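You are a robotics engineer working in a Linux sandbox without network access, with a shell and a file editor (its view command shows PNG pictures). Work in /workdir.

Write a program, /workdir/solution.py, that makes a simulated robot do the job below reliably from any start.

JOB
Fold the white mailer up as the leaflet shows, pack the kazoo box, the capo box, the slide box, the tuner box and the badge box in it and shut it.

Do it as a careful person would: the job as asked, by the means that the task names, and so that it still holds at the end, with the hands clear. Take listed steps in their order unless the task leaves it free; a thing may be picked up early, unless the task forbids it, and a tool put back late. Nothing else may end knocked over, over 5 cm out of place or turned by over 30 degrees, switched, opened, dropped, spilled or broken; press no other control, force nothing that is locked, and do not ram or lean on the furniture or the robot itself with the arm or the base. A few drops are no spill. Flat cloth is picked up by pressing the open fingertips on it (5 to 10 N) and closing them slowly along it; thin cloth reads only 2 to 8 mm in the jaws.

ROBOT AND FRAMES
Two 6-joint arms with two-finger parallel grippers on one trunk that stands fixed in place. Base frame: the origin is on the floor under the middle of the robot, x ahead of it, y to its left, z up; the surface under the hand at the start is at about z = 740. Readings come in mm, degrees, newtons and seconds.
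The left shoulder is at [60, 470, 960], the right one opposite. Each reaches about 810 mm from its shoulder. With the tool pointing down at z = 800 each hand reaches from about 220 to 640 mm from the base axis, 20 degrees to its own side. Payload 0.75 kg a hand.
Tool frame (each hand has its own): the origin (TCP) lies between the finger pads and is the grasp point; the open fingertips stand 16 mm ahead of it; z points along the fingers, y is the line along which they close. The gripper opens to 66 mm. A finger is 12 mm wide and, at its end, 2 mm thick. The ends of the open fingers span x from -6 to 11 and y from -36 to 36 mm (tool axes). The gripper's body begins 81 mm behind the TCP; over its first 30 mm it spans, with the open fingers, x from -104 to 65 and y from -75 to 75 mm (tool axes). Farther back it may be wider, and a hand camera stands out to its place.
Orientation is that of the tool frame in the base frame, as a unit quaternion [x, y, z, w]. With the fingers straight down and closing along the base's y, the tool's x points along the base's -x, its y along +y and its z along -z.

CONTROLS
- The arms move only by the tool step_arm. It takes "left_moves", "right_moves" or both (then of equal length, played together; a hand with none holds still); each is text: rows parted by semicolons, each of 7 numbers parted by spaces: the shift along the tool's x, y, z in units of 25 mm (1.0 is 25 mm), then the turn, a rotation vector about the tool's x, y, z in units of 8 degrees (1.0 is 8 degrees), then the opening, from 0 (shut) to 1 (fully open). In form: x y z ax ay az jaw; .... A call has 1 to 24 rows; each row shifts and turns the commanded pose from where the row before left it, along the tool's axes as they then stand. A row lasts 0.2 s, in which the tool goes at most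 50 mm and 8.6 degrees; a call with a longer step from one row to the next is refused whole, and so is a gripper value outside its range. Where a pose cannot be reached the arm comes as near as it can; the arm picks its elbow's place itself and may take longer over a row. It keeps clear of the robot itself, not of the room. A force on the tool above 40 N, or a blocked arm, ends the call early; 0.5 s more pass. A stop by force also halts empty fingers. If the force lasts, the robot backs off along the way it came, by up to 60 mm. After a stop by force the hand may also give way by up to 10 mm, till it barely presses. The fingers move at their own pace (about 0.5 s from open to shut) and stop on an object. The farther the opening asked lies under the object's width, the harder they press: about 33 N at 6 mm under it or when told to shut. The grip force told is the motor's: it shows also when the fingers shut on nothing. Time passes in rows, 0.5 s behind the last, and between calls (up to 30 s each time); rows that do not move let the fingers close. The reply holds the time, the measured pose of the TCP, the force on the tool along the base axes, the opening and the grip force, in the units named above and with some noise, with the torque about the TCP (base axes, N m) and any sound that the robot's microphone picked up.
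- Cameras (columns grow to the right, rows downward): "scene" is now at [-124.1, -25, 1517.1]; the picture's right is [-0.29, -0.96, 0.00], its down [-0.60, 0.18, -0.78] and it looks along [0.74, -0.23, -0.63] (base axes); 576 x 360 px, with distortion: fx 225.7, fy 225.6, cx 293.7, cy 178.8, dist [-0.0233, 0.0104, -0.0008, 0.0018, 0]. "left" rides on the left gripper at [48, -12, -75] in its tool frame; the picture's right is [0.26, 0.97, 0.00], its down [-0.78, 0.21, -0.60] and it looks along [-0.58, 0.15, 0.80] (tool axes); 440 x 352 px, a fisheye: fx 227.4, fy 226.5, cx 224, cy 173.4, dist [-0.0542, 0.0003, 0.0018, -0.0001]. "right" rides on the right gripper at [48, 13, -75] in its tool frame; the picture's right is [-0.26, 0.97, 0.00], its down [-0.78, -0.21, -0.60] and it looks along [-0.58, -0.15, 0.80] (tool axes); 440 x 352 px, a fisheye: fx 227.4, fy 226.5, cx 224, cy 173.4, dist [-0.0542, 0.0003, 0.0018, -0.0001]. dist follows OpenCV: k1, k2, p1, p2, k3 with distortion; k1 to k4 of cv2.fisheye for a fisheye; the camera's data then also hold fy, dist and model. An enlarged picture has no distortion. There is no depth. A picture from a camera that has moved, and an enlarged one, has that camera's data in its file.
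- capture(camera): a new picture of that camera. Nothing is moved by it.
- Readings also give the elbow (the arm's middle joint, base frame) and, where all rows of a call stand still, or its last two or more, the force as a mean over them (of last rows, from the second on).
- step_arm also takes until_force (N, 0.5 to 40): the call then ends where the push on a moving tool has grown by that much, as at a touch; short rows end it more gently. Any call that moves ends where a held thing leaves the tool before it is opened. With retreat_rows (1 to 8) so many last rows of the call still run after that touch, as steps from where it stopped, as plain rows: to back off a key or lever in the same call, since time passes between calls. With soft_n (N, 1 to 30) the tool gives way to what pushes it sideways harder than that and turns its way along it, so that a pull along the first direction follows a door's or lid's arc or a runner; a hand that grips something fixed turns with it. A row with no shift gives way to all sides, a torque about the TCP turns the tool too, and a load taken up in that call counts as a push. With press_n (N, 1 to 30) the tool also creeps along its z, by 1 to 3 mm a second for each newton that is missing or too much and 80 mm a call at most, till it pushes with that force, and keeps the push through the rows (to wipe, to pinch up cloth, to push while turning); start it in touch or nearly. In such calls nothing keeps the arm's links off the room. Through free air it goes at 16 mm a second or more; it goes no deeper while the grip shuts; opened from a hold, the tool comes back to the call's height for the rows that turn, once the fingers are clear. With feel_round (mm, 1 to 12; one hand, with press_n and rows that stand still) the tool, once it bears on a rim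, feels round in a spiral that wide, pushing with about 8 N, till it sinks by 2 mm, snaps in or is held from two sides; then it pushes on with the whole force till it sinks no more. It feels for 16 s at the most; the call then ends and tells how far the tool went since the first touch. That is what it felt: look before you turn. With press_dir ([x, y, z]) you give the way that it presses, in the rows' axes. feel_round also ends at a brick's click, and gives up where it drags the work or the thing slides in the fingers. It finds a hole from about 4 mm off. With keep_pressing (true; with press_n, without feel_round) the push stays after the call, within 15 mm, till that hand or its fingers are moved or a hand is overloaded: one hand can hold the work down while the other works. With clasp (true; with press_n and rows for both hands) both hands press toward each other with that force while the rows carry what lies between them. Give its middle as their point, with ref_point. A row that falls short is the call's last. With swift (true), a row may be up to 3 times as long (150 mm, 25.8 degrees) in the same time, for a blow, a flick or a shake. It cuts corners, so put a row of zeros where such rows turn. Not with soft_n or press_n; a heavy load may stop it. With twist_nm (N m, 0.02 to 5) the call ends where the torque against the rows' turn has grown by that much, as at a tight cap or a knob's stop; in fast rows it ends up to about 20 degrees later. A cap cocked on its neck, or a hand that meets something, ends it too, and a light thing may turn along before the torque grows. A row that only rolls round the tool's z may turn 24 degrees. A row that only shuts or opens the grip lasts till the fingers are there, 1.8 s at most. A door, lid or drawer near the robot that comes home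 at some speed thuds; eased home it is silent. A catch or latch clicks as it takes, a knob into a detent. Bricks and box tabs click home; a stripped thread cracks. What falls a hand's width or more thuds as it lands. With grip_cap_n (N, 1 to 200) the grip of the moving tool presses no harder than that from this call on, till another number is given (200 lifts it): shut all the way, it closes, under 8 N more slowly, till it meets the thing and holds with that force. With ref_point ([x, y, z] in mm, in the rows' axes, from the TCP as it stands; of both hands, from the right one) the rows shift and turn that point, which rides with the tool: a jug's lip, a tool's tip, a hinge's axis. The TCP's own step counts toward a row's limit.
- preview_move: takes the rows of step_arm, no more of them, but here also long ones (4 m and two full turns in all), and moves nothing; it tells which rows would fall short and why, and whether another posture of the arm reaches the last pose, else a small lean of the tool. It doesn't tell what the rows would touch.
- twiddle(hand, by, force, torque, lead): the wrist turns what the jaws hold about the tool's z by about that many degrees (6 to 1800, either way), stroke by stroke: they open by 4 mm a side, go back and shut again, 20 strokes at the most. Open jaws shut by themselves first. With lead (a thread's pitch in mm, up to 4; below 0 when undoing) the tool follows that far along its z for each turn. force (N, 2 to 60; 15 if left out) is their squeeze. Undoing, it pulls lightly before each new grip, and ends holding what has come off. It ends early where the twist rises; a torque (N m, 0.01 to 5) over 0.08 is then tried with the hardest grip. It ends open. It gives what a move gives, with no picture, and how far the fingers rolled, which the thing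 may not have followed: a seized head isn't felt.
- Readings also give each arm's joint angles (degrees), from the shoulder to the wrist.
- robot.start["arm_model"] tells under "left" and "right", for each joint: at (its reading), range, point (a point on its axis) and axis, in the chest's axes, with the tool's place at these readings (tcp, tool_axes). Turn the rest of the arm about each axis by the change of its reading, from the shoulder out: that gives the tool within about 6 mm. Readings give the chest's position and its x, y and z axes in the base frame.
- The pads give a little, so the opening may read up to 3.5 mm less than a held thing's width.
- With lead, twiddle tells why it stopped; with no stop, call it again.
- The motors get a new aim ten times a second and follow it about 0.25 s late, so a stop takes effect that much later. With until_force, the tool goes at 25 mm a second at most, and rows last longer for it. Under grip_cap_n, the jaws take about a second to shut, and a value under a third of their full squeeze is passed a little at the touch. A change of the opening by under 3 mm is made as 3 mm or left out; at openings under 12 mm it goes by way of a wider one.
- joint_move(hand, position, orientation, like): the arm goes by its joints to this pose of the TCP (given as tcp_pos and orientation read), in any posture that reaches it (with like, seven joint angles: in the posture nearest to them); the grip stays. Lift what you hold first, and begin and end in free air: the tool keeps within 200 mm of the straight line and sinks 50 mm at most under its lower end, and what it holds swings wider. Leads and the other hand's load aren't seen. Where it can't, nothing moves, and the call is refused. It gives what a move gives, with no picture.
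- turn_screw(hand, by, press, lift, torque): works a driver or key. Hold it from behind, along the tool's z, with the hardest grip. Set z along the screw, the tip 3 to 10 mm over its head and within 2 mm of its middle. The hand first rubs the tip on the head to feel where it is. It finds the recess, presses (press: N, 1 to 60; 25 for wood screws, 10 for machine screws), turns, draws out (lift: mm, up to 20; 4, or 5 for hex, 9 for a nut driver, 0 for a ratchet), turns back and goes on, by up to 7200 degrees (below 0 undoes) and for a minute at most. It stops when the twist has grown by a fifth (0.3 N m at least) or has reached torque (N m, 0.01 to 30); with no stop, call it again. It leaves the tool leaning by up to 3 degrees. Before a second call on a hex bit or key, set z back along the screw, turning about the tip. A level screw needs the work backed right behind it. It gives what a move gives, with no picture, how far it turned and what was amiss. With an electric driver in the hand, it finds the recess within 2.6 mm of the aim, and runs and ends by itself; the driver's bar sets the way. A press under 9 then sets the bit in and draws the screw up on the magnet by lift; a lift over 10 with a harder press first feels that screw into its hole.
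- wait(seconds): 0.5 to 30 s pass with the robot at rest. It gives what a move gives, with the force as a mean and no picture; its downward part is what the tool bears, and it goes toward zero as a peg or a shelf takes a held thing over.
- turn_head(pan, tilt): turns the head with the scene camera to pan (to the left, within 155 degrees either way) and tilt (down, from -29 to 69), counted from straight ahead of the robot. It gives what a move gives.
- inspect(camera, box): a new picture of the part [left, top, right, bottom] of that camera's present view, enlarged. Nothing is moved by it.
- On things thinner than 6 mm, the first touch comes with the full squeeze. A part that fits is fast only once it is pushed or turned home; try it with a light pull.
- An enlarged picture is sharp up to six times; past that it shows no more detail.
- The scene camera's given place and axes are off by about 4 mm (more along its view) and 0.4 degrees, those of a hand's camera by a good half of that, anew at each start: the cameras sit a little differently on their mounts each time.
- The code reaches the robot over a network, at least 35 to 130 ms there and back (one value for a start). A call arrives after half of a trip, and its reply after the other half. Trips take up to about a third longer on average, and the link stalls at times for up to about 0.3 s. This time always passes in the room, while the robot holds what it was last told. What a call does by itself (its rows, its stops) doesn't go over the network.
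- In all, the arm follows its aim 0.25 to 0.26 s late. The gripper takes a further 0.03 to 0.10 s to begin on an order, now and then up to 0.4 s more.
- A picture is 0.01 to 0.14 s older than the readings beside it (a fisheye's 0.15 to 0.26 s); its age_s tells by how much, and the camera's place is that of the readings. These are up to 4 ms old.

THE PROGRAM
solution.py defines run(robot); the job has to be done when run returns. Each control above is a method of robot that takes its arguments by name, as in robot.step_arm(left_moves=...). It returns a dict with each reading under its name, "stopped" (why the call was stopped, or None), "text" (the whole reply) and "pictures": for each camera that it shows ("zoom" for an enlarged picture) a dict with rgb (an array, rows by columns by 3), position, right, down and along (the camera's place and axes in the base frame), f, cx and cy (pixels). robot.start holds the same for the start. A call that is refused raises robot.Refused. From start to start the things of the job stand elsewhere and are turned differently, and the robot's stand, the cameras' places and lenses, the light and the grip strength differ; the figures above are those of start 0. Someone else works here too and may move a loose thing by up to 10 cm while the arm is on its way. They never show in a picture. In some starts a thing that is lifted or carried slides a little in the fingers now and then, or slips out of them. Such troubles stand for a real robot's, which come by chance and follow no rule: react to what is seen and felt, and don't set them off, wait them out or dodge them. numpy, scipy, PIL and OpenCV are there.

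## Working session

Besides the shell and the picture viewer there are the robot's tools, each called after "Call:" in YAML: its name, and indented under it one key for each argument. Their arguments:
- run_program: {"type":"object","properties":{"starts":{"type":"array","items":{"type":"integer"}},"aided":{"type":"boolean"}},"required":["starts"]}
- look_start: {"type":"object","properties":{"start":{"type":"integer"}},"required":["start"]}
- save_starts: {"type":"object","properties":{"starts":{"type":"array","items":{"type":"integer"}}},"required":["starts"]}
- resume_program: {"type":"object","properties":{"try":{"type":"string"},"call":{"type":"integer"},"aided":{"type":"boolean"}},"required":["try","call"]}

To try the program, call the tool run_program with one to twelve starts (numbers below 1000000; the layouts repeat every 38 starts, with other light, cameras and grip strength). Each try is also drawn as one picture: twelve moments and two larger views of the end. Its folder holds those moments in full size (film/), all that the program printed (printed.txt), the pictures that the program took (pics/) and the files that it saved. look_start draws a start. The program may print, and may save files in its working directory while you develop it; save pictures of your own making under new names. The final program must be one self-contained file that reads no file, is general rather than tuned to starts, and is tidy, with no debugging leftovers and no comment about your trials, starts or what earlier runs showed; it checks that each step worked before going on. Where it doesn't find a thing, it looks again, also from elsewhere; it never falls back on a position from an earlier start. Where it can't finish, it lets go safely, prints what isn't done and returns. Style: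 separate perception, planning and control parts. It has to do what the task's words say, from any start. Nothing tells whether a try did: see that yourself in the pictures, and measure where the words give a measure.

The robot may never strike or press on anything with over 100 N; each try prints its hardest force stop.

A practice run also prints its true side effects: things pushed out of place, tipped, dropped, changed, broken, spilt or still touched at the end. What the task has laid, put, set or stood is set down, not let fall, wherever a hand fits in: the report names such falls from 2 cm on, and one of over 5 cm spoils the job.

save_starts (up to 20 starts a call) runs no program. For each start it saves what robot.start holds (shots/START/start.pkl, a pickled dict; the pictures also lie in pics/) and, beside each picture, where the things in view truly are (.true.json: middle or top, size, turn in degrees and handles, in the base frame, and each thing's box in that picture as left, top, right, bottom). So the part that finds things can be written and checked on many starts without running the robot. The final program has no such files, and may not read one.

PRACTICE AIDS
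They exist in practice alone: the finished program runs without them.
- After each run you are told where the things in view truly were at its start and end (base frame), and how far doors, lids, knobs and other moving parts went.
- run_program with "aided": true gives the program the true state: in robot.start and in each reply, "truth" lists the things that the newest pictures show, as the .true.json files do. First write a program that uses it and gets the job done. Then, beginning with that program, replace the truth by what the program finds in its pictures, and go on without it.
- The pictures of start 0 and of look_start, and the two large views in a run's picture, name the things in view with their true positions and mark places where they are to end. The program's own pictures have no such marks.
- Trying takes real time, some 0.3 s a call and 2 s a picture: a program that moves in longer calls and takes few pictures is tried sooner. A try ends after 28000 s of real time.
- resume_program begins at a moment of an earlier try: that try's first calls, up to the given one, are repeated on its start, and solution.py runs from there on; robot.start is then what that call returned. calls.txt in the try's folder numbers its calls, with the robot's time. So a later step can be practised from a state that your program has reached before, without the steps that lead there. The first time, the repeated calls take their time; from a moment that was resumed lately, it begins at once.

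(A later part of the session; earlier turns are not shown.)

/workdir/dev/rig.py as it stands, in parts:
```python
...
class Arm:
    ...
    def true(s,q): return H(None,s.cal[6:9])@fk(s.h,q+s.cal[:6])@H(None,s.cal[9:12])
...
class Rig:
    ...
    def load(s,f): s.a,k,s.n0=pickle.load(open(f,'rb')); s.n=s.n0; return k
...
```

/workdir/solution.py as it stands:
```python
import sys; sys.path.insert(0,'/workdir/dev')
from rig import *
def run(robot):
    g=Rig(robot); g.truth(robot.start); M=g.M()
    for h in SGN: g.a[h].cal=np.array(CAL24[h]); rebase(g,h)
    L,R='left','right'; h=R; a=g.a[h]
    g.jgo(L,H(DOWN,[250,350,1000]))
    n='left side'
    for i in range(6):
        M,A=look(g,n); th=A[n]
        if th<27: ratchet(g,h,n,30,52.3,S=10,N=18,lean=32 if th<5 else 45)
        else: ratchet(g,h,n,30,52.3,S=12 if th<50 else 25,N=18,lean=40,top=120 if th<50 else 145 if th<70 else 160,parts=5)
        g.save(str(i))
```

```bash
cd /workdir; cat dev/rig.py
```

```text
from base import *
import pickle,os
np.set_printoptions(suppress=True,linewidth=200,precision=1)
TIP=np.array([2.5,0,16.])
BODY=np.array([[x,y,z] for x in(-19,21) for y in(-75,75) for z in(-72,-97)]+[[-104,y,z] for y in(-22,22) for z in(-95,-118)]+[[65,y,z] for y in(-22,22) for z in(-72,-88)]+[[x,y,z] for x in(-35,35) for y in(-35,35) for z in(-130,-200)],float)
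def FT(side,jaw=1.): return np.array([2.5,side*(33*jaw+.5),16.])
sd=lambda a:np.sin(np.radians(a)); cd=lambda a:np.cos(np.radians(a))
KJ=np.array([43,265,227,10,37,10.])
KD=np.array([2.9,4.4,5,1.,2.3,.45])
SAG=np.array([0,.175,.1,.5,.3,0]); F0=np.array([.155,.55,.45,.18,.28,.19]); F1=np.array([0,.42,0,0,0,0])
def grav(h,q):
    e,w,R=links(h,q); s=SGN[h]; S=shoulder(h); z=R[5][:,2]; t=np.zeros(6); ax=jac(h,q)[3:].T; pt=np.array([S,S,e,w,w,w])
    for k,m,p in ((2,.79,S+R[1]@[20,0,205]),(3,.74,e+(w-e)*.6),(6,.95,w+z*90)): t[:k]+=(np.cross(p-pt[:k],[0,0,-9.81*m])*ax[:k]).sum(1)/1000
    return t
def fused(r,h):
    q=joints(r,h); T=reading(r,h); P=fk(h,q); w=np.r_[[1/.25]*3,[1/.06]*3]; J=jac(h,q); J[:3]*=np.pi/180
    e=np.r_[T[:3,3]-P[:3,3],vr(T[:3,:3]@P[:3,:3].T)]; A=np.vstack([J*w[:,None],np.eye(6)/.05])
    return q+np.linalg.lstsq(A,np.r_[e*w,np.zeros(6)],rcond=None)[0]
class Arm:
    def __init__(s,h,r):
        s.h=h; s.cal=np.zeros(12); s.jaw=1.; s.q=fused(r,h); s.qc=s.q-SAG*grav(h,s.q); s.dir=np.zeros(6); s.bias=np.zeros(6)
        s.F=np.zeros(3); s.Fp=TIP
    def command(s,q):
        T=fk(s.h,q); w=np.r_[s.F,np.cross(T[:3,:3]@s.Fp,s.F)]
        load=SAG*grav(s.h,q)-jac(s.h,q).T@w/1000/KD
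        return q-load+s.dir*(F0+F1*np.abs(load))+s.bias
    def true(s,q): return H(None,s.cal[6:9])@fk(s.h,q+s.cal[:6])@H(None,s.cal[9:12])
    def solve(s,T,like=None,flip=None):
        q=ik(s.h,H(None,-s.cal[6:9])@T@H(None,-s.cal[9:12]),None if like is None else like+s.cal[:6],flip)
        return None if q is None else q-s.cal[:6]
def pose(p,z,y,off=TIP):
    z=unit(z); y=np.asarray(y,float); y=unit(y-z*(y@z)); R=np.array([np.cross(y,z),y,z]).T
    return H(R,np.asarray(p,float)-R@off)
class Rig:
    def __init__(s,robot):
        s.robot=robot; s.r=robot.start; s.a={h:Arm(h,s.r) for h in SGN}; s.n=0
    def save(s,name,**k): pickle.dump((s.a,k,s.n),open(f'state_{name}.pkl','wb')); print('SAVED',name,'t',s.r['t'],'call',s.n)
    def load(s,f): s.a,k,s.n0=pickle.load(open(f,'rb')); s.n=s.n0; return k
    def call(s,name,**k):
        s.n+=1; r=getattr(s.robot,name)(**k)
        if 'left_tcp_pos' in r: s.r=r
        return r
    def q(s,h): return fused(s.r,h)
    def now(s,h): return s.a[h].true(s.q(h))
    def goal(s,h): return s.a[h].true(s.a[h].q)
    def jrun(s,Q,jaws=None,comp=True,**k):
        """Q: hand -> list of wanted joint readings"""
        rows={}; n=max(len(v) for v in Q.values()); C={}
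        for h,L in Q.items():
            a=s.a[h]; L=list(L)+[L[-1]]*(n-len(L)); C[h]=[]
            for i,q in enumerate(L):
                assert (q>LO+1).all() and (q<HI-2.5).all(),('limit',h,q)
                assert tf(a.true(q),BODY)[:,2].min()>744,('table',h,tf(a.true(q),BODY)[:,2].min())
                assert abs(q[4])>10,('singular',h,q)
                d=q-a.q
                if comp: a.dir=np.clip(a.dir+d/.12,-1,1)
                a.q=q; C[h].append(a.command(q))
        J={h:(list(jaws[h])+[jaws[h][-1]]*n if jaws and h in jaws else [s.a[h].jaw]*n) for h in Q}
        R={h:[] for h in Q}
        for i in range(n):
            m=1
            for h in Q:
                D=inv(fk(h,s.a[h].qc))@fk(h,C[h][i]); m=max(m,int(max(np.linalg.norm(D[:3,3])/47,np.linalg.norm(vr(D[:3,:3]))/8.2))+1)
            for h in Q:
                a=s.a[h]; q0=a.qc
                for j in range(m):
                    q=q0+(C[h][i]-q0)*(j+1)/m; D=inv(fk(h,a.qc))@fk(h,q); a.qc=q; a.jaw=J[h][i]
                    R[h].append(' '.join('%.5f'%v for v in [*D[:3,3]/25,*vr(D[:3,:3])/8,a.jaw]))
        N=len(next(iter(R.values())))
        for i in range(0,N,24):
            r=s.call('step_arm',**{h+'_moves':';'.join(R[h][i:i+24]) for h in Q},**k)
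            s.log=getattr(s,'log',[])+[(h,s.a[h].qc.copy(),s.q(h),s.a[h].q.copy(),s.a[h].dir.copy(),s.a[h].F.copy(),r[h+'_contact_force'],r[h+'_ft_torque'],joints(r,h),reading(r,h)) for h in Q if i+24>=N and not r['stopped']]
            if r['stopped']:
                print('STOP',r['stopped'][:100])
                for h in Q: s.a[h].qc=s.q(h); s.a[h].q=s.q(h); s.a[h].dir*=0
                s.stops=getattr(s,'stops',0)+1
                if s.stops>3: raise RuntimeError
                return r
            extra=[l for l in r['text'].split('\n') if 'sound' in l.lower() or 'click' in l.lower() or 'short' in l or 'heard' in l]
            if extra: print('  >>',r['t'],extra)
        return r
    def qs(s,h,P):
        a=s.a[h]; q=a.q; Q=[]
        for T in P:
            q=a.solve(T,q); assert q is not None,('reach',h,T[:3,3]); Q.append(q)
        return Q
    def seg(s,A,B,v,w=6):
        D=inv(A)@B; n=int(max(np.linalg.norm(D[:3,3])/v,np.linalg.norm(vr(D[:3,:3]))/w))+1
        return [lerp(A,B,(i+1)/n) for i in range(n)]
    def via(s,h,L,v=20,w=6):
        P=[]; A=s.goal(h)
        for B in L: P+=s.seg(A,B,v,w); A=B
        return P
    def line(s,h,*L,v=20,w=6,jaw=None,**k):
        return s.jrun({h:s.qs(h,s.via(h,L,v,w))},None if jaw is None else {h:[jaw]},**k)
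    def jgo(s,h,T,flip=False,jaw=None):
        a=s.a[h]; q=a.solve(T,None,flip); assert q is not None,('reach',h,T[:3,3]); q0=a.q; n=int(np.abs(q-q0).max()/5)+1; a.bias*=0
        return s.jrun({h:[q0+(q-q0)*(i+1)/n for i in range(n)]},None if jaw is None else {h:[jaw]})
    def grip(s,h,jaw,n=3,**k): return s.jrun({h:[s.a[h].q]*n},{h:[jaw]},**k)
    def settle(s,h,n=2,tol=1.2):
        a=s.a[h]
        for _ in range(n):
            e=a.q-s.q(h); D=inv(s.goal(h))@s.now(h)
            if np.linalg.norm(tf(D,TIP)-TIP)<tol and np.linalg.norm(vr(D[:3,:3]))<.6: break
            e=np.where(np.abs(e)>.06,e,0); same=e*a.dir>.9*np.abs(e)
            a.bias+=np.where(same,e*.7,0); a.dir=np.where(e!=0,np.sign(e),a.dir)
            s.jrun({h:[a.q]})
    def tip(s,h,M=np.eye(4),off=TIP): return tf(inv(M)@s.now(h),off)
    def zoom(s,P,half=32):
        if not hasattr(s,'sc'): s.sc=s.call('capture',camera='scene')['pictures']['scene']
        uv=project(s.sc,P); u=int(np.clip(uv[0],half*1.6,575-half*1.6)); v=int(np.clip(uv[1],half,359-half))
        r=s.call('inspect',camera='scene',box=[int(u-half*1.6),int(v-half),int(u+half*1.6),int(v+half)])
        s.truth(r); return r['pictures']['zoom']
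    def truth(s,r):
        if not hasattr(s,'T'): s.T={}
        s.fresh=[]
        for t in r.get('truth') or []: s.T[t['name']]=t; s.fresh.append(t['name'])
    def angles(s):
        m=s.T['white mailer']
        return ' '.join('%s=%.0f'%(''.join(w[0] for w in n.split()[2:]),s.T[n]['now']) for n in s.fresh if 'now' in s.T[n] and n.startswith('white') and abs(s.T[n]['now'])>.6)+' M=%s %s tilt %s'%(m['centre'],m['yaw'],m['tilt'])
    def M(s):
        m=s.T['white mailer']; return H(rz(m['yaw']),[*m['centre'][:2],740])
CAL24={'right':[1.18,.32,-.07,-2.8,1.29,1.96,7.4,1.12,1.41,1.47,1.81,1.11],'left':[-.72,-.1,.21,1.85,1.23,-.49,.46,2.51,.73,-.31,-2.06,3.48]}
def handzoom(g,h,off,half=36):
    p=g.robot.start['pictures'][h] if h in g.robot.start.get('pictures',{}) else pickle.load(open('/workdir/shots/24/start.pkl','rb'))['pictures'][h]
    s=SGN[h]; C=H(np.array([[-.26*s,.97,0],[-.78,-.21*s,-.6],[-.58,-.15*s,.8]]).T,[48,12.5*s,-75])
    u,v=lens(p,tf(inv(C),off)); r=g.call('inspect',camera=h,box=[int(u-half),int(v-half),int(u+half),int(v+half)]); g.truth(r); return r['pictures']['zoom']
from model import *
def state(g):
    A={n:g.T['white mailer '+n]['now'] for n in PAN if 'white mailer '+n in g.T}; M=g.M()
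    P=[];Q=[]
    for n in PAN:
        k='white mailer '+n
        if k in g.fresh and n in CEN: P.append(tf(place(np.eye(4),A,n),[*CEN[n],1.5])[:2]); Q.append(g.T[k]['centre'][:2])
    if len(P)>2:
        P=np.array(P+[[0,0]]); Q=np.array(Q+[M[:2,3]]); p=P-P.mean(0); q=Q-Q.mean(0)
        y=np.degrees(np.arctan2((p[:,0]*q[:,1]-p[:,1]*q[:,0]).sum(),(p*q).sum())); y0=g.T['white mailer']['yaw']
        M[:3,:3]=rz(y0+np.clip(wrap(y-y0),-.5,.5))
    return M,A
CEN={n:(np.min(v[3],0)+np.max(v[3],0))/2 for n,v in PAN.items() if n!='base'}
def rebase(g,h):
    a=g.a[h]; a.F=np.zeros(3); a.q=g.q(h); a.dir*=0; a.bias*=0; a.qc=a.command(a.q); T=fk(h,a.qc)
    g.call('joint_move',hand=h,position=T[:3,3].tolist(),orientation=Rot.from_matrix(T[:3,:3]).as_quat().tolist(),like=np.insert(a.qc,2,0).tolist())
def feasible(g,h,P,flip=False):
    a=g.a[h]; q=a.solve(P[0],None,flip); m=1e9
    for T in P:
        if q is None: return -1e9
        q=a.solve(T,q)
        if q is None: return -1e9
        m=min(m,(q-LO).min(),(HI-q).min()-2,abs(q[4])-12)
    return m
def look(g,n,half=40):
    M,A=state(g) if hasattr(g,'T') and 'white mailer' in g.T else (g.M(),{})
    g.zoom(tf(place(M,A,n),[*CEN[n],0]) if n!='base' else M[:3,3],half); return state(g)
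def ratchet(g,h,n,along,L,S=10,N=18,lean=42,top=0,th0=None,parts=2,amax=58):
    M,A=look(g,n); F=hinge(M,A,n,along); th=A[n] if th0 is None else th0; arm=g.a[h]
    a=min(62.5-L*cd(th)-1.5*sd(th),amax); s=max(L*sd(th)-1.5,0); p0=-3.5 if th<5 else 0
    def stick(p):
        ey=np.array([-cd(p),sd(p)]); c=np.array([a,1.5])+s*np.array([sd(p),cd(p)]); b=c@ey
        return min(-b+np.sqrt(max(b*b-c@c+L*L,0))-.087*s,66)
    d1=(1.5+a*sd(top)+1.5*cd(top))/sd(top-lean) if top else 0
    ps=np.arange(p0,lean+.1,1.5)
    if th<50: path=[(p,max(stick(p),d1)) for p in ps]
    else: path=[(p,66+(max(d1,45)-66)*p/lean) for p in ps]
    if top: path+=[(lean,d) for d in np.arange(path[-1][1]-1,d1-.5,-1.)]
    def W(sg,x,z,p,d): return F@pose([x,0,z],[-sd(p),0,-cd(p)],[sg,0,0],FT(sg,d/66))
    sg=max((1,-1),key=lambda sg:feasible(g,h,[W(sg,a,80,p0,66)]+[W(sg,a,1,p,d) for p,d in path[::4]]))
    g.jgo(h,W(sg,a,95,p0,66),jaw=1.); g.line(h,W(sg,a,s+14,p0,66),v=12); g.settle(h); g.line(h,W(sg,a,1,p0,66),v=4)
    def rep(t):
        M,A=look(g,n); print('  ',t,g.tip(h,hinge(M,A,n,along),FT(sg,g.r[h+'_opening']/66)),F[:3,:3].T@g.r[h+'_contact_force'],g.r[h+'_opening'],g.r[h+'_finger_force'],'angle',A[n])
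    arm.F=np.array([0,0,-N*.6]); arm.Fp=FT(sg,1)
    if th<5:
        for p in np.arange(p0,0,.6):
            g.jrun({h:g.qs(h,[W(sg,a,1,p,66)]*2)}); t=F[:3,1]@g.r[h+'_ft_torque']; print('   lev',p.round(1),'%.2f'%t,g.r[h+'_contact_force'][2],g.r[h+'_opening'])
            if t<-.1: break
        path=[x for x in path if x[0]>p]
    else: g.grip(h,1.,n=2)
    arm.F=np.array([0,0,-N*1.])
    if not top: g.grip(h,45/66,n=3,grip_cap_n=S); rep('shut a=%.0f'%a)
    for part in np.array_split(np.array(path),parts):
        r=g.jrun({h:g.qs(h,[W(sg,a,1,p,d) for p,d in part])},{h:[(d-(12 if not top else 3))/66 for p,d in part]},grip_cap_n=S); rep(part[-1].round())
        if r['stopped']: break
    p=part[-1][0]; d=g.r[h+'_opening']; arm.F=np.array([0,0,-3.]); g.stops=0
    ds=np.linspace(d,66,int((66-d)/4)+2); g.jrun({h:g.qs(h,[W(sg,a,3,p,x) for x in [d]+list(ds)])},{h:[d/66]*2+list(ds/66)})
    arm.F=np.zeros(3); g.line(h,W(sg,a+4,100,p,66),v=15,jaw=1.)
    M,A=look(g,n); print('rest',n,A[n],M[:2,3])
```

```bash
cd /workdir; cat dev/base.py dev/model.py; cat tools/dry.py
```

```text
import numpy as np, cv2
from scipy.spatial.transform import Rotation as Rot

def rx(a):
    c,s=np.cos(np.radians(a)),np.sin(np.radians(a)); return np.array([[1,0,0],[0,c,-s],[0,s,c]])
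def ry(a):
    c,s=np.cos(np.radians(a)),np.sin(np.radians(a)); return np.array([[c,0,s],[0,1,0],[-s,0,c]])
def rz(a):
    c,s=np.cos(np.radians(a)),np.sin(np.radians(a)); return np.array([[c,-s,0],[s,c,0],[0,0,1]])
def rv(v): return Rot.from_rotvec(np.asarray(v,float),degrees=True).as_matrix()
def vr(R): return Rot.from_matrix(R).as_rotvec(degrees=True)
def H(R=None,p=(0,0,0)):
    T=np.eye(4); T[:3,3]=p
    if R is not None: T[:3,:3]=R
    return T
def inv(T): return H(T[:3,:3].T,-T[:3,:3].T@T[:3,3])
def tf(T,P): return np.asarray(P,float)@T[:3,:3].T+T[:3,3]
def unit(v): v=np.asarray(v,float); return v/np.linalg.norm(v)
def wrap(a): return (a+180)%360-180
DOWN=np.diag([-1.,1,-1])
SGN={'left':-1,'right':1}
LO=np.array([-175,-104,2,-175,-105,-175.]); HI=np.array([175,70,178,175,126,175.])
def shoulder(h): return np.array([60,-470.*SGN[h],960])
def links(h,q):
    s=SGN[h]; R1=rz(s*q[0]); R2=R1@ry(q[1]); e=shoulder(h)+R2@[60,0,300]
    R3=R2@ry(q[2]); w=e+R3@[0,0,300]; R4=R3@rz(s*q[3]); R5=R4@ry(q[4]); R6=R5@rz(s*q[5])
    return e,w,(R1,R2,R3,R4,R5,R6)
def fk(h,q):
    e,w,R=links(h,q); return H(R[5],w+R[5]@[0,0,200])
def jac(h,q):
    e,w,R=links(h,q); s=SGN[h]; p=w+R[5]@[0,0,200]
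    ax=np.array([[0,0,s],R[0][:,1],R[0][:,1],s*R[2][:,2],R[3][:,1],s*R[5][:,2]])
    pt=np.array([shoulder(h),shoulder(h),e,w,w,w])
    return np.vstack([np.cross(ax,p-pt).T,ax.T])
def ik(h,T,like=None,flip=None):
    s=SGN[h]; w=T[:3,3]-T[:3,2]*200-shoulder(h); L=np.hypot(60,300); d=np.linalg.norm(w)
    c=(d*d-L*L-9e4)/(600*L)
    if abs(c)>1: return None
    b=np.arccos(c); a=np.arctan2(np.hypot(w[0],w[1]),w[2])-np.arctan2(300*np.sin(b),L+300*c); k=np.degrees(np.arctan2(60,300))
    q1=np.degrees(np.arctan2(w[1],w[0])); q2=np.degrees(a)-k; q3=np.degrees(b)+k
    M=(rz(q1)@ry(q2+q3)).T@T[:3,:3]
    q5=np.degrees(np.arccos(np.clip(M[2,2],-1,1))); q4=np.degrees(np.arctan2(M[1,2],M[0,2])); q6=np.degrees(np.arctan2(M[2,1],-M[2,0]))
    A=np.array([s*q1,q2,q3,s*q4,q5,s*q6]); B=np.array([s*q1,q2,q3,wrap(s*q4+180),-q5,wrap(s*q6+180)])
    if like is None: return B if flip else A
    for X in (A,B): X[[3,5]]=like[[3,5]]+wrap(X[[3,5]]-like[[3,5]])
    return A if np.abs(A-like).sum()<=np.abs(B-like).sum() else B
def joints(r,h): return np.delete(np.array(r[h+'_joint angles'],float),2)
def reading(r,h): return H(Rot.from_quat(r[h+'_orientation']).as_matrix(),r[h+'_tcp_pos'])

def cam_pose(p):
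    U,_,V=np.linalg.svd(np.array([p['right'],p['down'],p['along']]).T); return H(U@V,p['position'])
def lens(p,X):
    x,y,z=X[...,0],X[...,1],X[...,2]; m=p.get('model')
    if m=='fisheye':
        r=np.hypot(x,y)+1e-9; t=np.arctan2(r,z); k=p['dist']; t2=t*t
        s=t*(1+t2*(k[0]+t2*(k[1]+t2*(k[2]+t2*k[3]))))/r; a,b=x*s,y*s
    else:
        z=np.maximum(z,1e-3); a,b=x/z,y/z
        if m=='radial':
            k=p['dist']; r2=a*a+b*b; s=1+r2*(k[0]+r2*(k[1]+r2*k[4]))
            a,b=a*s+2*k[2]*a*b+k[3]*(r2+2*a*a),b*s+k[2]*(r2+2*b*b)+2*k[3]*a*b
    return np.stack([p['f']*a+p['cx'],p.get('fy',p['f'])*b+p['cy']],-1)
def project(p,P,T=None): return lens(p,tf(inv(cam_pose(p) if T is None else T),P))
def sample(im,uv):
    sh=uv.shape[:-1]; u=uv.reshape(-1,2).astype('f4'); n=len(u); pad=-n%1000
    u=np.vstack([u,np.zeros((pad,2),'f4')]).reshape(-1,1000,2)
    o=cv2.remap(im,u,None,cv2.INTER_LINEAR,borderMode=cv2.BORDER_REPLICATE)
    return o.reshape((-1,)+im.shape[2:])[:n].reshape(sh+im.shape[2:])
def lerp(A,B,t): return H(A[:3,:3]@rv(vr(A[:3,:3].T@B[:3,:3])*t),A[:3,3]+(B[:3,3]-A[:3,3])*t)
HALF=[(0,-202.5),(40.3,-202.5),(43,-205.5),(73.3,-205.5),(76.2,-202.5),(99.7,-202.5),(102.8,-146),(107,-146),(109.7,-147.8),(146.5,-147.8),(156.8,-128),(156.8,-88.7),(158.8,-88.7),(158.8,88.7),(156.8,88.7),(156.8,128),(146.5,147.8),(109.7,147.8),(106,145.5),(102.5,145.5),(102.5,151.5),(110,153.5),(118,159),(128,169),(138,184),(146,201),(146,294.5),(102.5,312),(102.5,318.5),(96.3,319.5),(85,363.5),(0,363.5)]
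OUT=np.array(HALF+[(-x,y) for x,y in HALF[-2:0:-1]],float)
from base import *
# name: parent, hinge point (flat), outward direction (flat), outline
def rect(x0,x1,y0,y1): return [(x0,y0),(x1,y0),(x1,y1),(x0,y1)]
def sym(h): return h+[(-x,y) for x,y in h[::-1]]
PAN={'base':(None,(0,0),(0,0),rect(-106.5,106.5,-91.7,91.6)),
 'front wall':('base',(0,-91.7),(0,-1),sym([(106.5,-91.7),(106.5,-144.7)])),
 'wall top':('front wall',(0,-144.7),(0,-1),sym([(102.8,-144.7),(102.8,-151.5)])),
 'inner wall':('wall top',(0,-151.5),(0,-1),sym([(102.6,-151.5),(99.7,-202.5),(76.2,-202.5),(73.3,-205.5),(43,-205.5),(40.3,-202.5)])),
 'back wall':('base',(0,91.6),(0,1),sym([(106,91.6),(106,144.6)])),
 'lid':('back wall',(0,144.6),(0,1),sym([(101,144.6),(101,317.6)])),
 'lid flap':('lid',(0,317.6),(0,1),sym([(96.6,317.6),(85,363.5)]))}
for n,s in (('left',-1),('right',1)):
    m=lambda P:[(s*x,y) for x,y in P]
    PAN[n+' side']=('base',(s*106.5,0),(s,0),m(rect(106.5,158.8,-88.2,88.2)))
    for e,t in (('front',-1),('back',1)):
        PAN[f'{n} {e} ear']=(n+' side',(s*133,t*88.2),(0,t),m([(x,t*y) for x,y in [(109.7,88.2),(156.8,88.2),(156.8,128),(146.5,147.8),(109.7,147.8)]]))
    PAN[n+' lid wing']=('lid',(s*101,240),(s,0),m([(101,151.5),(110,153.5),(118,159),(128,169),(138,184),(146,201),(146,294.5),(101,312.5)]))
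def place(M,A,n):
    """flat coordinates -> base"""
    par,p,o,_=PAN[n]
    if par is None: return M
    c=np.array([*p,1.5]); R=rv(np.cross([*o,0],[0,0,1])*A.get(n,0))
    return place(M,A,par)@H(R,c-R@c)
def hinge(M,A,n,along=0):
    """origin on the hinge at the parent's underside, x inward, z the parent's upper normal"""
    par,p,o,_=PAN[n]; u=-np.array([*o,0.]); v=np.cross([0,0,1],u)
    return place(M,A,par)@H(np.array([u,v,[0,0,1]]).T,np.array([*p,0])+np.abs(v)*along)
"""kinematic dry run: python3 tools/dry.py START [state.pkl]"""
import sys,pickle,json,runpy,os,io,contextlib; sys.path.insert(0,'/workdir/dev')
from rig import *
import rig
class Fake:
    Refused=RuntimeError
    def __init__(s,st,state=None):
        s.start=pickle.load(open(f'/workdir/shots/{st}/start.pkl','rb')); T={}
        for c in ('scene','right','left'):
            for t in json.load(open(f'/workdir/shots/{st}/pics/000_{c}.true.json'))['things']: T[t['name']]=t
        s.start['truth']=list(T.values()); s.P={h:reading(s.start,h) for h in SGN}; s.q={h:joints(s.start,h) for h in SGN}; s.n=0; s.rows=0
        if state:
            a=pickle.load(open(state,'rb'))[0]
            for h in SGN: s.q[h]=a[h].qc; s.P[h]=fk(h,s.q[h])
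            s.start=s.rep()
    def rep(s):
        r=dict(s.start); r['text']=''
        for h in SGN:
            s.q[h]=ik(h,s.P[h],s.q[h]); r[h+'_tcp_pos']=s.P[h][:3,3]; r[h+'_orientation']=Rot.from_matrix(s.P[h][:3,:3]).as_quat(); r[h+'_joint angles']=np.insert(s.q[h],2,0)
        r['pictures']=dict(s.start['pictures'],zoom=s.start['pictures']['scene']); return r
    def step_arm(s,**k):
        s.n+=1
        for h in SGN:
            for row in (k.get(h+'_moves') or '').split(';'):
                if row: v=np.array(row.split(),float); s.P[h]=s.P[h]@H(rv(v[3:6]*8),v[:3]*25); s.q[h]=ik(h,s.P[h],s.q[h]); s.rows+=1
        return s.rep()
    def joint_move(s,hand,position,orientation,like=None):
        s.P[hand]=H(Rot.from_quat(orientation).as_matrix(),position); return s.rep()
    def __getattr__(s,n): return lambda **k: s.rep()
f=Fake(sys.argv[1],sys.argv[2] if len(sys.argv)>2 else None)
src=open('/workdir/solution.py').read(); os.makedirs('/tmp/dry',exist_ok=True); os.chdir('/tmp/dry')
rig.Rig.settle=lambda *a,**k:None
buf=io.StringIO()
try:
    with contextlib.redirect_stdout(buf): runpy.run_path('/workdir/solution.py')['run'](f)
    print('dry ok',f.n,'calls',f.rows,'rows')
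except BaseException:
    import traceback; print(buf.getvalue()[-400:]); print(''.join(traceback.format_exc().splitlines(True)[-12:]))
```

Call:
run_program:
  starts: [24]
  aided: true

```text
start 24: the program ran to its end; ended at 234 s after 117 calls; force stops 0; side effects: none; picture: runs/026_start24/film.png
truly, at the start (base frame, mm): white mailer middle [394.0, -132.0, 741.0], turned -165.0 degrees; kazoo box middle [549.0, 202.0, 760.0], turned -100.0 degrees; white mailer inside top [395.0, -134.0, 743.0], turned -165.0 degrees; capo box middle [478.0, 219.0, 759.0], turned -107.0 degrees; slide box middle [407.0, 236.0, 761.0], turned -98.0 degrees; tuner box middle [342.0, 297.0, 760.0], turned -106.0 degrees; badge box middle [322.0, 211.0, 758.0], turned -99.0 degrees; white mailer front wall middle [364.0, -18.0, 741.0], turned to -0.0 degrees (shut 90.0, open 0.0); order board middle [434.0, 230.0, 744.0], turned -103.0 degrees; white mailer wall top middle [357.0, 11.0, 741.0], turned to -0.0 degrees (shut 90.0, open 0.0); white mailer inner wall middle [349.0, 39.0, 741.0], turned to -0.0 degrees (shut 90.0, open 0.0); white mailer right front ear middle [236.0, -52.0, 741.0], turned to -0.0 degrees (shut 90.0, open 0.0); white mailer right side middle [265.0, -166.0, 741.0], turned to 0.0 degrees (shut 90.0, open 0.0); white mailer left front ear middle [493.0, 15.0, 741.0], turned to -0.0 degrees (shut 90.0, open 0.0); white mailer left side middle [523.0, -99.0, 741.0], turned to 0.0 degrees (shut 90.0, open 0.0); white mailer back wall middle [424.0, -247.0, 741.0], turned to -0.0 degrees (shut 90.0, open 0.0)
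truly, at the end (base frame, mm): white mailer middle [297.0, -160.0, 742.0], turned -165.0 degrees; kazoo box middle [549.0, 202.0, 760.0], turned -100.0 degrees; white mailer inside top [297.0, -161.0, 743.0], turned -165.0 degrees; capo box middle [478.0, 219.0, 759.0], turned -107.0 degrees; slide box middle [407.0, 236.0, 761.0], turned -98.0 degrees; tuner box middle [342.0, 297.0, 760.0], turned -106.0 degrees; badge box middle [322.0, 211.0, 758.0], turned -99.0 degrees; white mailer left side middle [405.0, -130.0, 768.0], turned to 77.3 degrees (shut 90.0, open 0.0); white mailer left back ear middle [436.0, -244.0, 767.0], turned to -1.0 degrees (shut 90.0, open 0.0); white mailer left front ear middle [375.0, -17.0, 767.0], turned to -1.0 degrees (shut 90.0, open 0.0); white mailer back wall middle [328.0, -274.0, 742.0], turned to -0.0 degrees (shut 90.0, open 0.0); white mailer front wall middle [266.0, -46.0, 742.0], turned to 0.1 degrees (shut 90.0, open 0.0); white mailer wall top middle [258.0, -17.0, 742.0], turned to -0.0 degrees (shut 90.0, open 0.0); white mailer left lid wing middle [477.0, -354.0, 742.0], turned to 0.1 degrees (shut 90.0, open 0.0); white mailer lid middle [357.0, -383.0, 741.0], turned to 0.0 degrees (shut 90.0, open 0.0); white mailer inner wall middle [250.0, 12.0, 742.0], turned to -0.0 degrees (shut 90.0, open 0.0)
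truly, parts that move: white mailer front wall turns from 90 (shut) to 0 (open) degrees: -0 at the start, -0 to 0.3 on the way, 0.1 at the end; white mailer wall top turns from 90 (shut) to 0 (open) degrees: -0 at the start, -0.1 to -0 on the way, -0 at the end; white mailer inner wall turns from 90 (shut) to 0 (open) degrees: -0 at the start, -0 to -0 on the way, -0 at the end; white mailer right front ear turns from 90 (shut) to 0 (open) degrees: -0 at the start, -0 to -0 on the way, -0 at the end; white mailer right side turns from 90 (shut) to 0 (open) degrees: 0 at the start, 0 to 0.2 on the way, 0.2 at the end; white mailer left front ear turns from 90 (shut) to 0 (open) degrees: -0 at the start, -1 to -0 on the way, -1 at the end; white mailer left side turns from 90 (shut) to 0 (open) degrees: 0 at the start, 0 to 134.4 on the way, 77.3 at the end; white mailer back wall turns from 90 (shut) to 0 (open) degrees: -0 at the start, -0 to 0.2 on the way, -0 at the end
   lev -3.5 0.15 14.5 65.2
   lev -2.9 -0.04 6.6 65.5
   lev -2.3 -0.57 6.3 66.1
   shut a=10 [10.4 -0.3  0.4] [-8.4 -2.5  8.7] 65.0 8.6 angle 0.3
   [14. 62.] [ 9.6 -0.7  1. ] [-12.6  -4.3  12.1] 63.8 9.4 angle 21.2
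   [31. 60.] [ 6.8 -0.5  2.2] [-5.8 -2.6 11.8] 46.7 0.0 angle 8.4
rest left side 8.4 [ 391. -133.]
SAVED 0 t 24.9 call 21
   shut a=11 [12.7  1.8 -0. ] [-4.7 -2.2 20.2] 64.1 8.7 angle 8.5
   [22. 60.] [2.5 1.4 0.6] [-13.4  -4.5   8.4] 53.6 4.7 angle 31.3
   [45. 56.] [-2.8  1.4  1.7] [-7.7 -0.8  6.6] 48.7 9.1 angle 47.4
rest left side 19.6 [ 377. -137.]
SAVED 1 t 51.7 call 37
   shut a=13 [13.6 -1.1  0.2] [-8.6 -3.5 20.9] 60.9 8.7 angle 19.6
   [22. 57.] [-0.2 -0.8  0.5] [-13.2  -5.8   9.7] 47.3 4.3 angle 42.3
   [45. 52.] [-1.1 -1.4  1. ] [-4.6 -1.  14.4] 46.1 9.1 angle 65.1
rest left side 31.6 [ 365. -142.]
SAVED 2 t 74.8 call 54
   [16. 55.] [14.2  1.1  0.4] [-11.7  -5.3   9.7] 52.2 0.1 angle 55.1
   [34. 48.] [8.8 0.7 0.7] [-11.3  -5.6   7.1] 45.5 1.1 angle 73.7
   [40. 38.] [-1.   2.   2.9] [-5.1  0.6 14.9] 38.0 11.0 angle 75.0
   [40. 27.] [-1.   1.6  2.7] [-6.7 -0.4 21.8] 38.3 11.8 angle 75.7
   [40. 16.] [-0.6  1.1  2.3] [-6.   0.3 23.1] 38.6 12.2 angle 76.3
rest left side 43.2 [ 341. -146.]
SAVED 3 t 176.5 call 75
   [ 9. 54.] [25.1 -0.9  0.5] [-9.2 -5.3 13.4] 50.2 1.0 angle 66.0
   [20. 48.] [24.5 -1.6  0.7] [-11.2  -6.7   7.8] 43.8 0.0 angle 82.4
   [30. 39.] [24.1 -1.3  0.8] [-11.   -6.4   7.1] 36.5 0.0 angle 98.7
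   [40. 28.] [22.2 -2.   0.7] [-6.3 -3.  14.8] 24.9 0.1 angle 117.9
   [40. 21.] [21.5 -1.8  0.7] [-6.1 -2.6 15.6] 16.2 0.1 angle 131.1
rest left side 69.2 [ 326. -152.]
SAVED 4 t 202.5 call 96
   [14. 59.] [41.  -1.9  0.5] [-8.4 -4.3 12.9] 56.5 0.1 angle 82.5
   [28. 51.] [40.7 -1.8  1.1] [-10.6  -5.8   7.5] 48.7 0.0 angle 102.1
   [40. 44.] [39.8 -1.6  0.7] [-4.1 -1.4 17.3] 40.6 0.1 angle 117.3
   [40. 35.] [37.  -1.1  0.8] [-8.8 -2.1 15.8] 30.7 0.0 angle 126.6
STOP stopped in row 9 (right hand): the held thing left the tool; the commanded pose is now the measured 
   [40. 26.] [33.5  0.   2. ] [0.9 0.4 2. ] 23.5 1.9 angle 134.4
rest left side 77.3 [ 297. -160.]
SAVED 5 t 233.5 call 117
```

```bash
cd /workdir; cat tools/summ.py tools/top.py tools/mont.py; python3 tools/summ.py | head -50; python3 - <<'E'
import json
t=json.load(open('/workdir/shots/24/pics/000_scene.true.json'))
print(t.keys())
for x in t['things']: print({k:v for k,v in x.items() if k!='box'})
E
```

```text
import json,pickle,numpy as np
for s in range(38):
    T={}
    for c in ['scene','right','left']:
        for t in json.load(open(f'shots/{s}/pics/000_{c}.true.json'))['things']: T[t['name']]=t
    d=pickle.load(open(f'shots/{s}/start.pkl','rb'))
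    m=T['white mailer']
    b=T.get('order board',{})
    print(s,'mailer',m['centre'],m['yaw'],'board',b.get('centre'),b.get('yaw'), 'cam',d['pictures']['scene']['position'], [ (n,T[n]['centre'],T[n].get('size'),T[n].get('yaw')) for n in T if 'leaflet' in n], {tuple(T[n]['size']) for n in T if n.endswith(' box')}.__len__())
import sys,pickle,json; sys.path.insert(0,'dev'); sys.path.insert(0,'tools')
from base import *
from mont import mont
def top(s,z,S=.42):
    d=pickle.load(open(f'shots/{s}/start.pkl','rb')); p=d['pictures']['scene']
    y,x=np.meshgrid(np.arange(600,-850,-1/S),np.arange(950,-50,-1/S))
    im=sample(p['rgb'],project(p,np.stack([x,y,x*0+z],-1)))[...,::-1]; im=(255*(im/255.)**.7).astype('u1')
    for t in range(0,901,100): cv2.line(im,(0,int((950-t)*S)),(8 if t%200 else 2000,int((950-t)*S)),(0,200,255)); cv2.putText(im,str(t),(0,int((950-t)*S)),0,.35,(0,255,255))
    for t in range(-800,601,200): cv2.line(im,(int((600-t)*S),0),(int((600-t)*S),2000),(0,200,255)); cv2.putText(im,str(t),(int((600-t)*S),12),0,.35,(0,255,255))
    cv2.putText(im,f'{s}',(30,40),0,.8,(255,255,0),2)
    return im
mont([top(s,740) for s in (2,6,12,13,24,26,27,30)]+[top(10,833)],'view/a.png',3)
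import cv2,sys,numpy as np,os
def mont(fs,out,cols=4,w=None,flip=False,label=True):
    ims=[cv2.imread(f) if isinstance(f,str) else f for f in fs]
    if w: ims=[cv2.resize(i,(w,int(i.shape[0]*w/i.shape[1])),interpolation=cv2.INTER_AREA if w<i.shape[1] else cv2.INTER_CUBIC) for i in ims]
    if flip: ims=[i[::-1,::-1].copy() for i in ims]
    H=max(i.shape[0] for i in ims);W=max(i.shape[1] for i in ims)
    ims=[cv2.copyMakeBorder(i,0,H-i.shape[0],0,W-i.shape[1],0) for i in ims]
    if label:
        for i,f in zip(ims,fs):
            if isinstance(f,str): cv2.putText(i,os.path.basename(f)[:-4],(4,14),0,0.5,(0,255,255),1)
    while len(ims)%cols: ims.append(ims[0]*0)
    cv2.imwrite(out,np.vstack([np.hstack(ims[i:i+cols]) for i in range(0,len(ims),cols)]))
if __name__=='__main__':
    mont(sys.argv[4:],sys.argv[1],int(sys.argv[2]),int(sys.argv[3]) or None)
0 mailer [492.0, -301.0, 741.0] -165.0 board [522.0, 114.0, 744.0] -132.0 cam [-124.1  -25.  1517.1] [] 5
1 mailer [473.0, -246.0, 741.0] -178.0 board [417.0, 154.0, 744.0] -179.0 cam [-139.8  -15.1 1490.2] [] 5
2 mailer [529.0, -347.0, 741.0] 168.0 board [541.0, 135.0, 744.0] 26.0 cam [-131.9   -3.7 1497.7] [] 5
3 mailer [397.0, -288.0, 741.0] -170.0 board [411.0, 117.0, 744.0] 155.0 cam [-141.8   -4.8 1486.6] [] 5
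4 mailer [469.0, -221.0, 741.0] -177.0 board [449.0, 163.0, 744.0] -139.0 cam [-129.7    5.8 1500.9] [] 5
5 mailer [451.0, -189.0, 741.0] -174.0 board [479.0, 244.0, 744.0] -173.0 cam [-131.7   16.5 1500.2] [] 5
6 mailer [302.0, -416.0, 741.0] 156.0 board [333.0, 84.0, 744.0] 99.0 cam [-136.8  -25.4 1497. ] [('mailer leaflet', [619.0, -315.0, 873.0], [420.0, 193.0, 265.0], -74.0)] 5
7 mailer [377.0, -321.0, 741.0] 150.0 board [403.0, 70.0, 744.0] 98.0 cam [-148.   -24.2 1485.2] [] 5
8 mailer [407.0, -175.0, 741.0] 165.0 board [374.0, 275.0, 744.0] 102.0 cam [-136.8   24.3 1496.4] [] 5
9 mailer [436.0, -203.0, 741.0] 164.0 board [427.0, 174.0, 744.0] -13.0 cam [-136.   -17.  1494.8] [] 5
10 mailer [410.0, -231.0, 741.0] -160.0 board [391.0, 174.0, 744.0] -14.0 cam [-145.5   -5.4 1483.4] [] 5
11 mailer [455.0, -205.0, 741.0] 173.0 board [461.0, 156.0, 744.0] 77.0 cam [-130.2    6.3 1500.1] [] 5
12 mailer [437.0, -326.0, 741.0] -160.0 board [425.0, 67.0, 744.0] 38.0 cam [-139.1  -21.3 1492.7] [] 5
13 mailer [401.0, -261.0, 741.0] -154.0 board [431.0, 64.0, 744.0] -90.0 cam [-132.7   -6.6 1496.9] [] 5
14 mailer [384.0, -204.0, 741.0] 161.0 board [406.0, 180.0, 744.0] 86.0 cam [-1.3840e+02 -7.0000e-01  1.4899e+03] [] 5
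15 mailer [386.0, -307.0, 741.0] 169.0 board [442.0, 108.0, 744.0] -84.0 cam [-152.4  -27.5 1482.8] [] 5
16 mailer [435.0, -309.0, 741.0] 170.0 board None None cam [-128.4   12.6 1504. ] [] 5
17 mailer [433.0, -227.0, 741.0] 177.0 board [417.0, 169.0, 744.0] -164.0 cam [-143.9    9.7 1485.2] [] 5
18 mailer [484.0, -317.0, 741.0] -168.0 board [450.0, 55.0, 744.0] 96.0 cam [-144.2  -24.6 1488.7] [] 5
19 mailer [424.0, -354.0, 741.0] 161.0 board None None cam [-130.2  -23.2 1504.8] [] 5
20 mailer [409.0, -177.0, 741.0] -168.0 board [438.0, 224.0, 744.0] -92.0 cam [-127.6   18.3 1506.8] [] 5
21 mailer [374.0, -350.0, 741.0] 154.0 board [412.0, 84.0, 744.0] 6.0 cam [-130.   -11.1 1501.2] [('mailer leaflet', [670.0, -249.0, 873.0], [420.0, 193.0, 265.0], -88.0)] 5
22 mailer [406.0, -166.0, 741.0] 179.0 board [427.0, 235.0, 744.0] 23.0 cam [-137.5   17.5 1493.2] [] 5
23 mailer [380.0, -294.0, 741.0] -161.0 board [342.0, 141.0, 744.0] -1.0 cam [-132.7  -21.9 1500.6] [] 5
24 mailer [394.0, -132.0, 741.0] -165.0 board [434.0, 230.0, 744.0] -103.0 cam [-123.3   10.8 1512.3] [] 5
25 mailer [349.0, -208.0, 741.0] 169.0 board [397.0, 131.0, 744.0] -83.0 cam [-137.7  -33.7 1500. ] [] 5
26 mailer [312.0, -149.0, 741.0] -177.0 board [345.0, 222.0, 744.0] -3.0 cam [-152.2   19.3 1480.3] [] 5
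27 mailer [320.0, -344.0, 741.0] -141.0 board [342.0, 22.0, 744.0] -107.0 cam [-134.9  -15.1 1495.7] [] 5
28 mailer [433.0, -254.0, 741.0] -152.0 board [366.0, 186.0, 744.0] -165.0 cam [-126.3   -9.4 1506.5] [] 5
29 mailer [386.0, -308.0, 741.0] -175.0 board [464.0, 157.0, 744.0] -160.0 cam [-132.8   -7.6 1496.8] [] 5
30 mailer [336.0, -130.0, 741.0] 150.0 board [345.0, 224.0, 744.0] -92.0 cam [-146.8    3.3 1482.1] [] 5
31 mailer [405.0, -344.0, 741.0] 154.0 board [410.0, 68.0, 744.0] -177.0 cam [-124.5  -17.4 1512.2] [] 5
32 mailer [520.0, -248.0, 741.0] 175.0 board [532.0, 180.0, 744.0] -175.0 cam [-136.7  -22.3 1495.7] [] 5
33 mailer [460.0, -188.0, 741.0] 167.0 board [492.0, 260.0, 744.0] 90.0 cam [-129.8   -7.9 1500.9] [] 5
34 mailer [464.0, -205.0, 741.0] -161.0 board [553.0, 213.0, 744.0] -170.0 cam [-125.1    1.8 1507.8] [] 5
35 mailer [469.0, -269.0, 741.0] 173.0 board [441.0, 169.0, 744.0] -4.0 cam [-138.2   11.4 1491.1] [] 5
36 mailer [375.0, -339.0, 741.0] -179.0 board [383.0, 113.0, 744.0] -115.0 cam [-134.6   11.3 1495.2] [] 5
37 mailer [381.0, -214.0, 741.0] -171.0 board [415.0, 124.0, 744.0] 106.0 cam [-130.9  -25.2 1504.8] [] 5
dict_keys(['time_s', 'things'])
{'name': 'white mailer', 'centre': [394.0, -132.0, 741.0], 'size': [213.0, 183.0, 3.0], 'yaw': -165.0, 'tilt': 0, 'foot_top_z': [740.0, 743.0]}
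{'name': 'kazoo box', 'centre': [549.0, 202.0, 760.0], 'size': [100.0, 28.0, 22.0], 'yaw': -100.0, 'tilt': 0, 'foot_top_z': [749.0, 771.0]}
{'name': 'white mailer inside', 'top': [395.0, -134.0, 743.0], 'size': [186.0, 146.0], 'yaw': -165.0}
{'name': 'capo box', 'centre': [478.0, 219.0, 759.0], 'size': [80.0, 40.0, 20.0], 'yaw': -107.0, 'tilt': 0, 'foot_top_z': [749.0, 769.0]}
{'name': 'slide box', 'centre': [407.0, 236.0, 761.0], 'size': [66.0, 26.0, 24.0], 'yaw': -98.0, 'tilt': 0, 'foot_top_z': [749.0, 773.0]}
{'name': 'tuner box', 'centre': [342.0, 297.0, 760.0], 'size': [46.0, 40.0, 22.0], 'yaw': -106.0, 'tilt': 0, 'foot_top_z': [749.0, 771.0]}
{'name': 'badge box', 'centre': [322.0, 211.0, 758.0], 'size': [42.0, 42.0, 18.0], 'yaw': -99.0, 'tilt': 0, 'foot_top_z': [749.0, 767.0]}
{'name': 'white mailer front wall', 'centre': [364.0, -18.0, 741.0], 'moves': 'turns', 'axis': [0.97, 0.25, 0.0], 'pivot': [371.0, -44.0, 741.0], 'now': -0.0, 'shut_open': [90.0, 0.0]}
{'name': 'order board', 'centre': [434.0, 230.0, 744.0], 'size': [170.0, 300.0, 9.0], 'yaw': -103.0, 'tilt': 0, 'foot_top_z': [740.0, 749.0]}
{'name': 'white mailer wall top', 'centre': [357.0, 11.0, 741.0], 'moves': 'turns', 'axis': [0.97, 0.25, 0.0], 'pivot': [358.0, 8.0, 741.0], 'now': -0.0, 'shut_open': [90.0, 0.0]}
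{'name': 'white mailer inner wall', 'centre': [349.0, 39.0, 741.0], 'handles': [[345.0, 57.0, 741.0]], 'moves': 'turns', 'axis': [0.97, 0.25, 0.0], 'pivot': [356.0, 14.0, 741.0], 'now': -0.0, 'shut_open': [90.0, 0.0]}
{'name': 'white mailer right front ear', 'centre': [236.0, -52.0, 741.0], 'handles': [[234.0, -29.0, 741.0]], 'moves': 'turns', 'axis': [0.97, 0.25, 0.0], 'pivot': [243.0, -81.0, 741.0], 'now': -0.0, 'shut_open': [90.0, 0.0]}
{'name': 'white mailer right side', 'centre': [265.0, -166.0, 741.0], 'moves': 'turns', 'axis': [-0.25, 0.97, 0.0], 'pivot': [291.0, -159.0, 741.0], 'now': 0.0, 'shut_open': [90.0, 0.0]}
{'name': 'white mailer left front ear', 'centre': [493.0, 15.0, 741.0], 'handles': [[477.0, 34.0, 741.0]], 'moves': 'turns', 'axis': [0.97, 0.25, 0.0], 'pivot': [501.0, -13.0, 741.0], 'now': -0.0, 'shut_open': [90.0, 0.0]}
{'name': 'white mailer left side', 'centre': [523.0, -99.0, 741.0], 'moves': 'turns', 'axis': [0.25, -0.97, 0.0], 'pivot': [497.0, -105.0, 741.0], 'now': 0.0, 'shut_open': [90.0, 0.0]}
{'name': 'white mailer back wall', 'centre': [424.0, -247.0, 741.0], 'moves': 'turns', 'axis': [-0.97, -0.25, 0.0], 'pivot': [417.0, -221.0, 741.0], 'now': -0.0, 'shut_open': [90.0, 0.0]}
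```

```bash
cd /workdir; sed -i 's/for s in (2,6,12,13,24,26,27,30)\]+\[top(10,833)\]/for s in (0,2,6,7,13,18,21,27,30)]/' tools/top.py; python3 tools/top.py; ls runs/026_start24 runs/026_start24/pics | head -30
```

```text
runs/026_start24:
calls.txt
film
film.png
pics
printed.txt
solution.py
state_0.pkl
state_1.pkl
state_2.pkl
state_3.pkl
state_4.pkl
state_5.pkl

runs/026_start24/pics:
000_left.json
000_left.png
000_right.json
000_right.png
000_scene.json
000_scene.png
004_scene.json
004_scene.png
005_zoom.json
005_zoom.png
006_zoom.json
006_zoom.png
016_zoom.json
016_zoom.png
018_zoom.json
```

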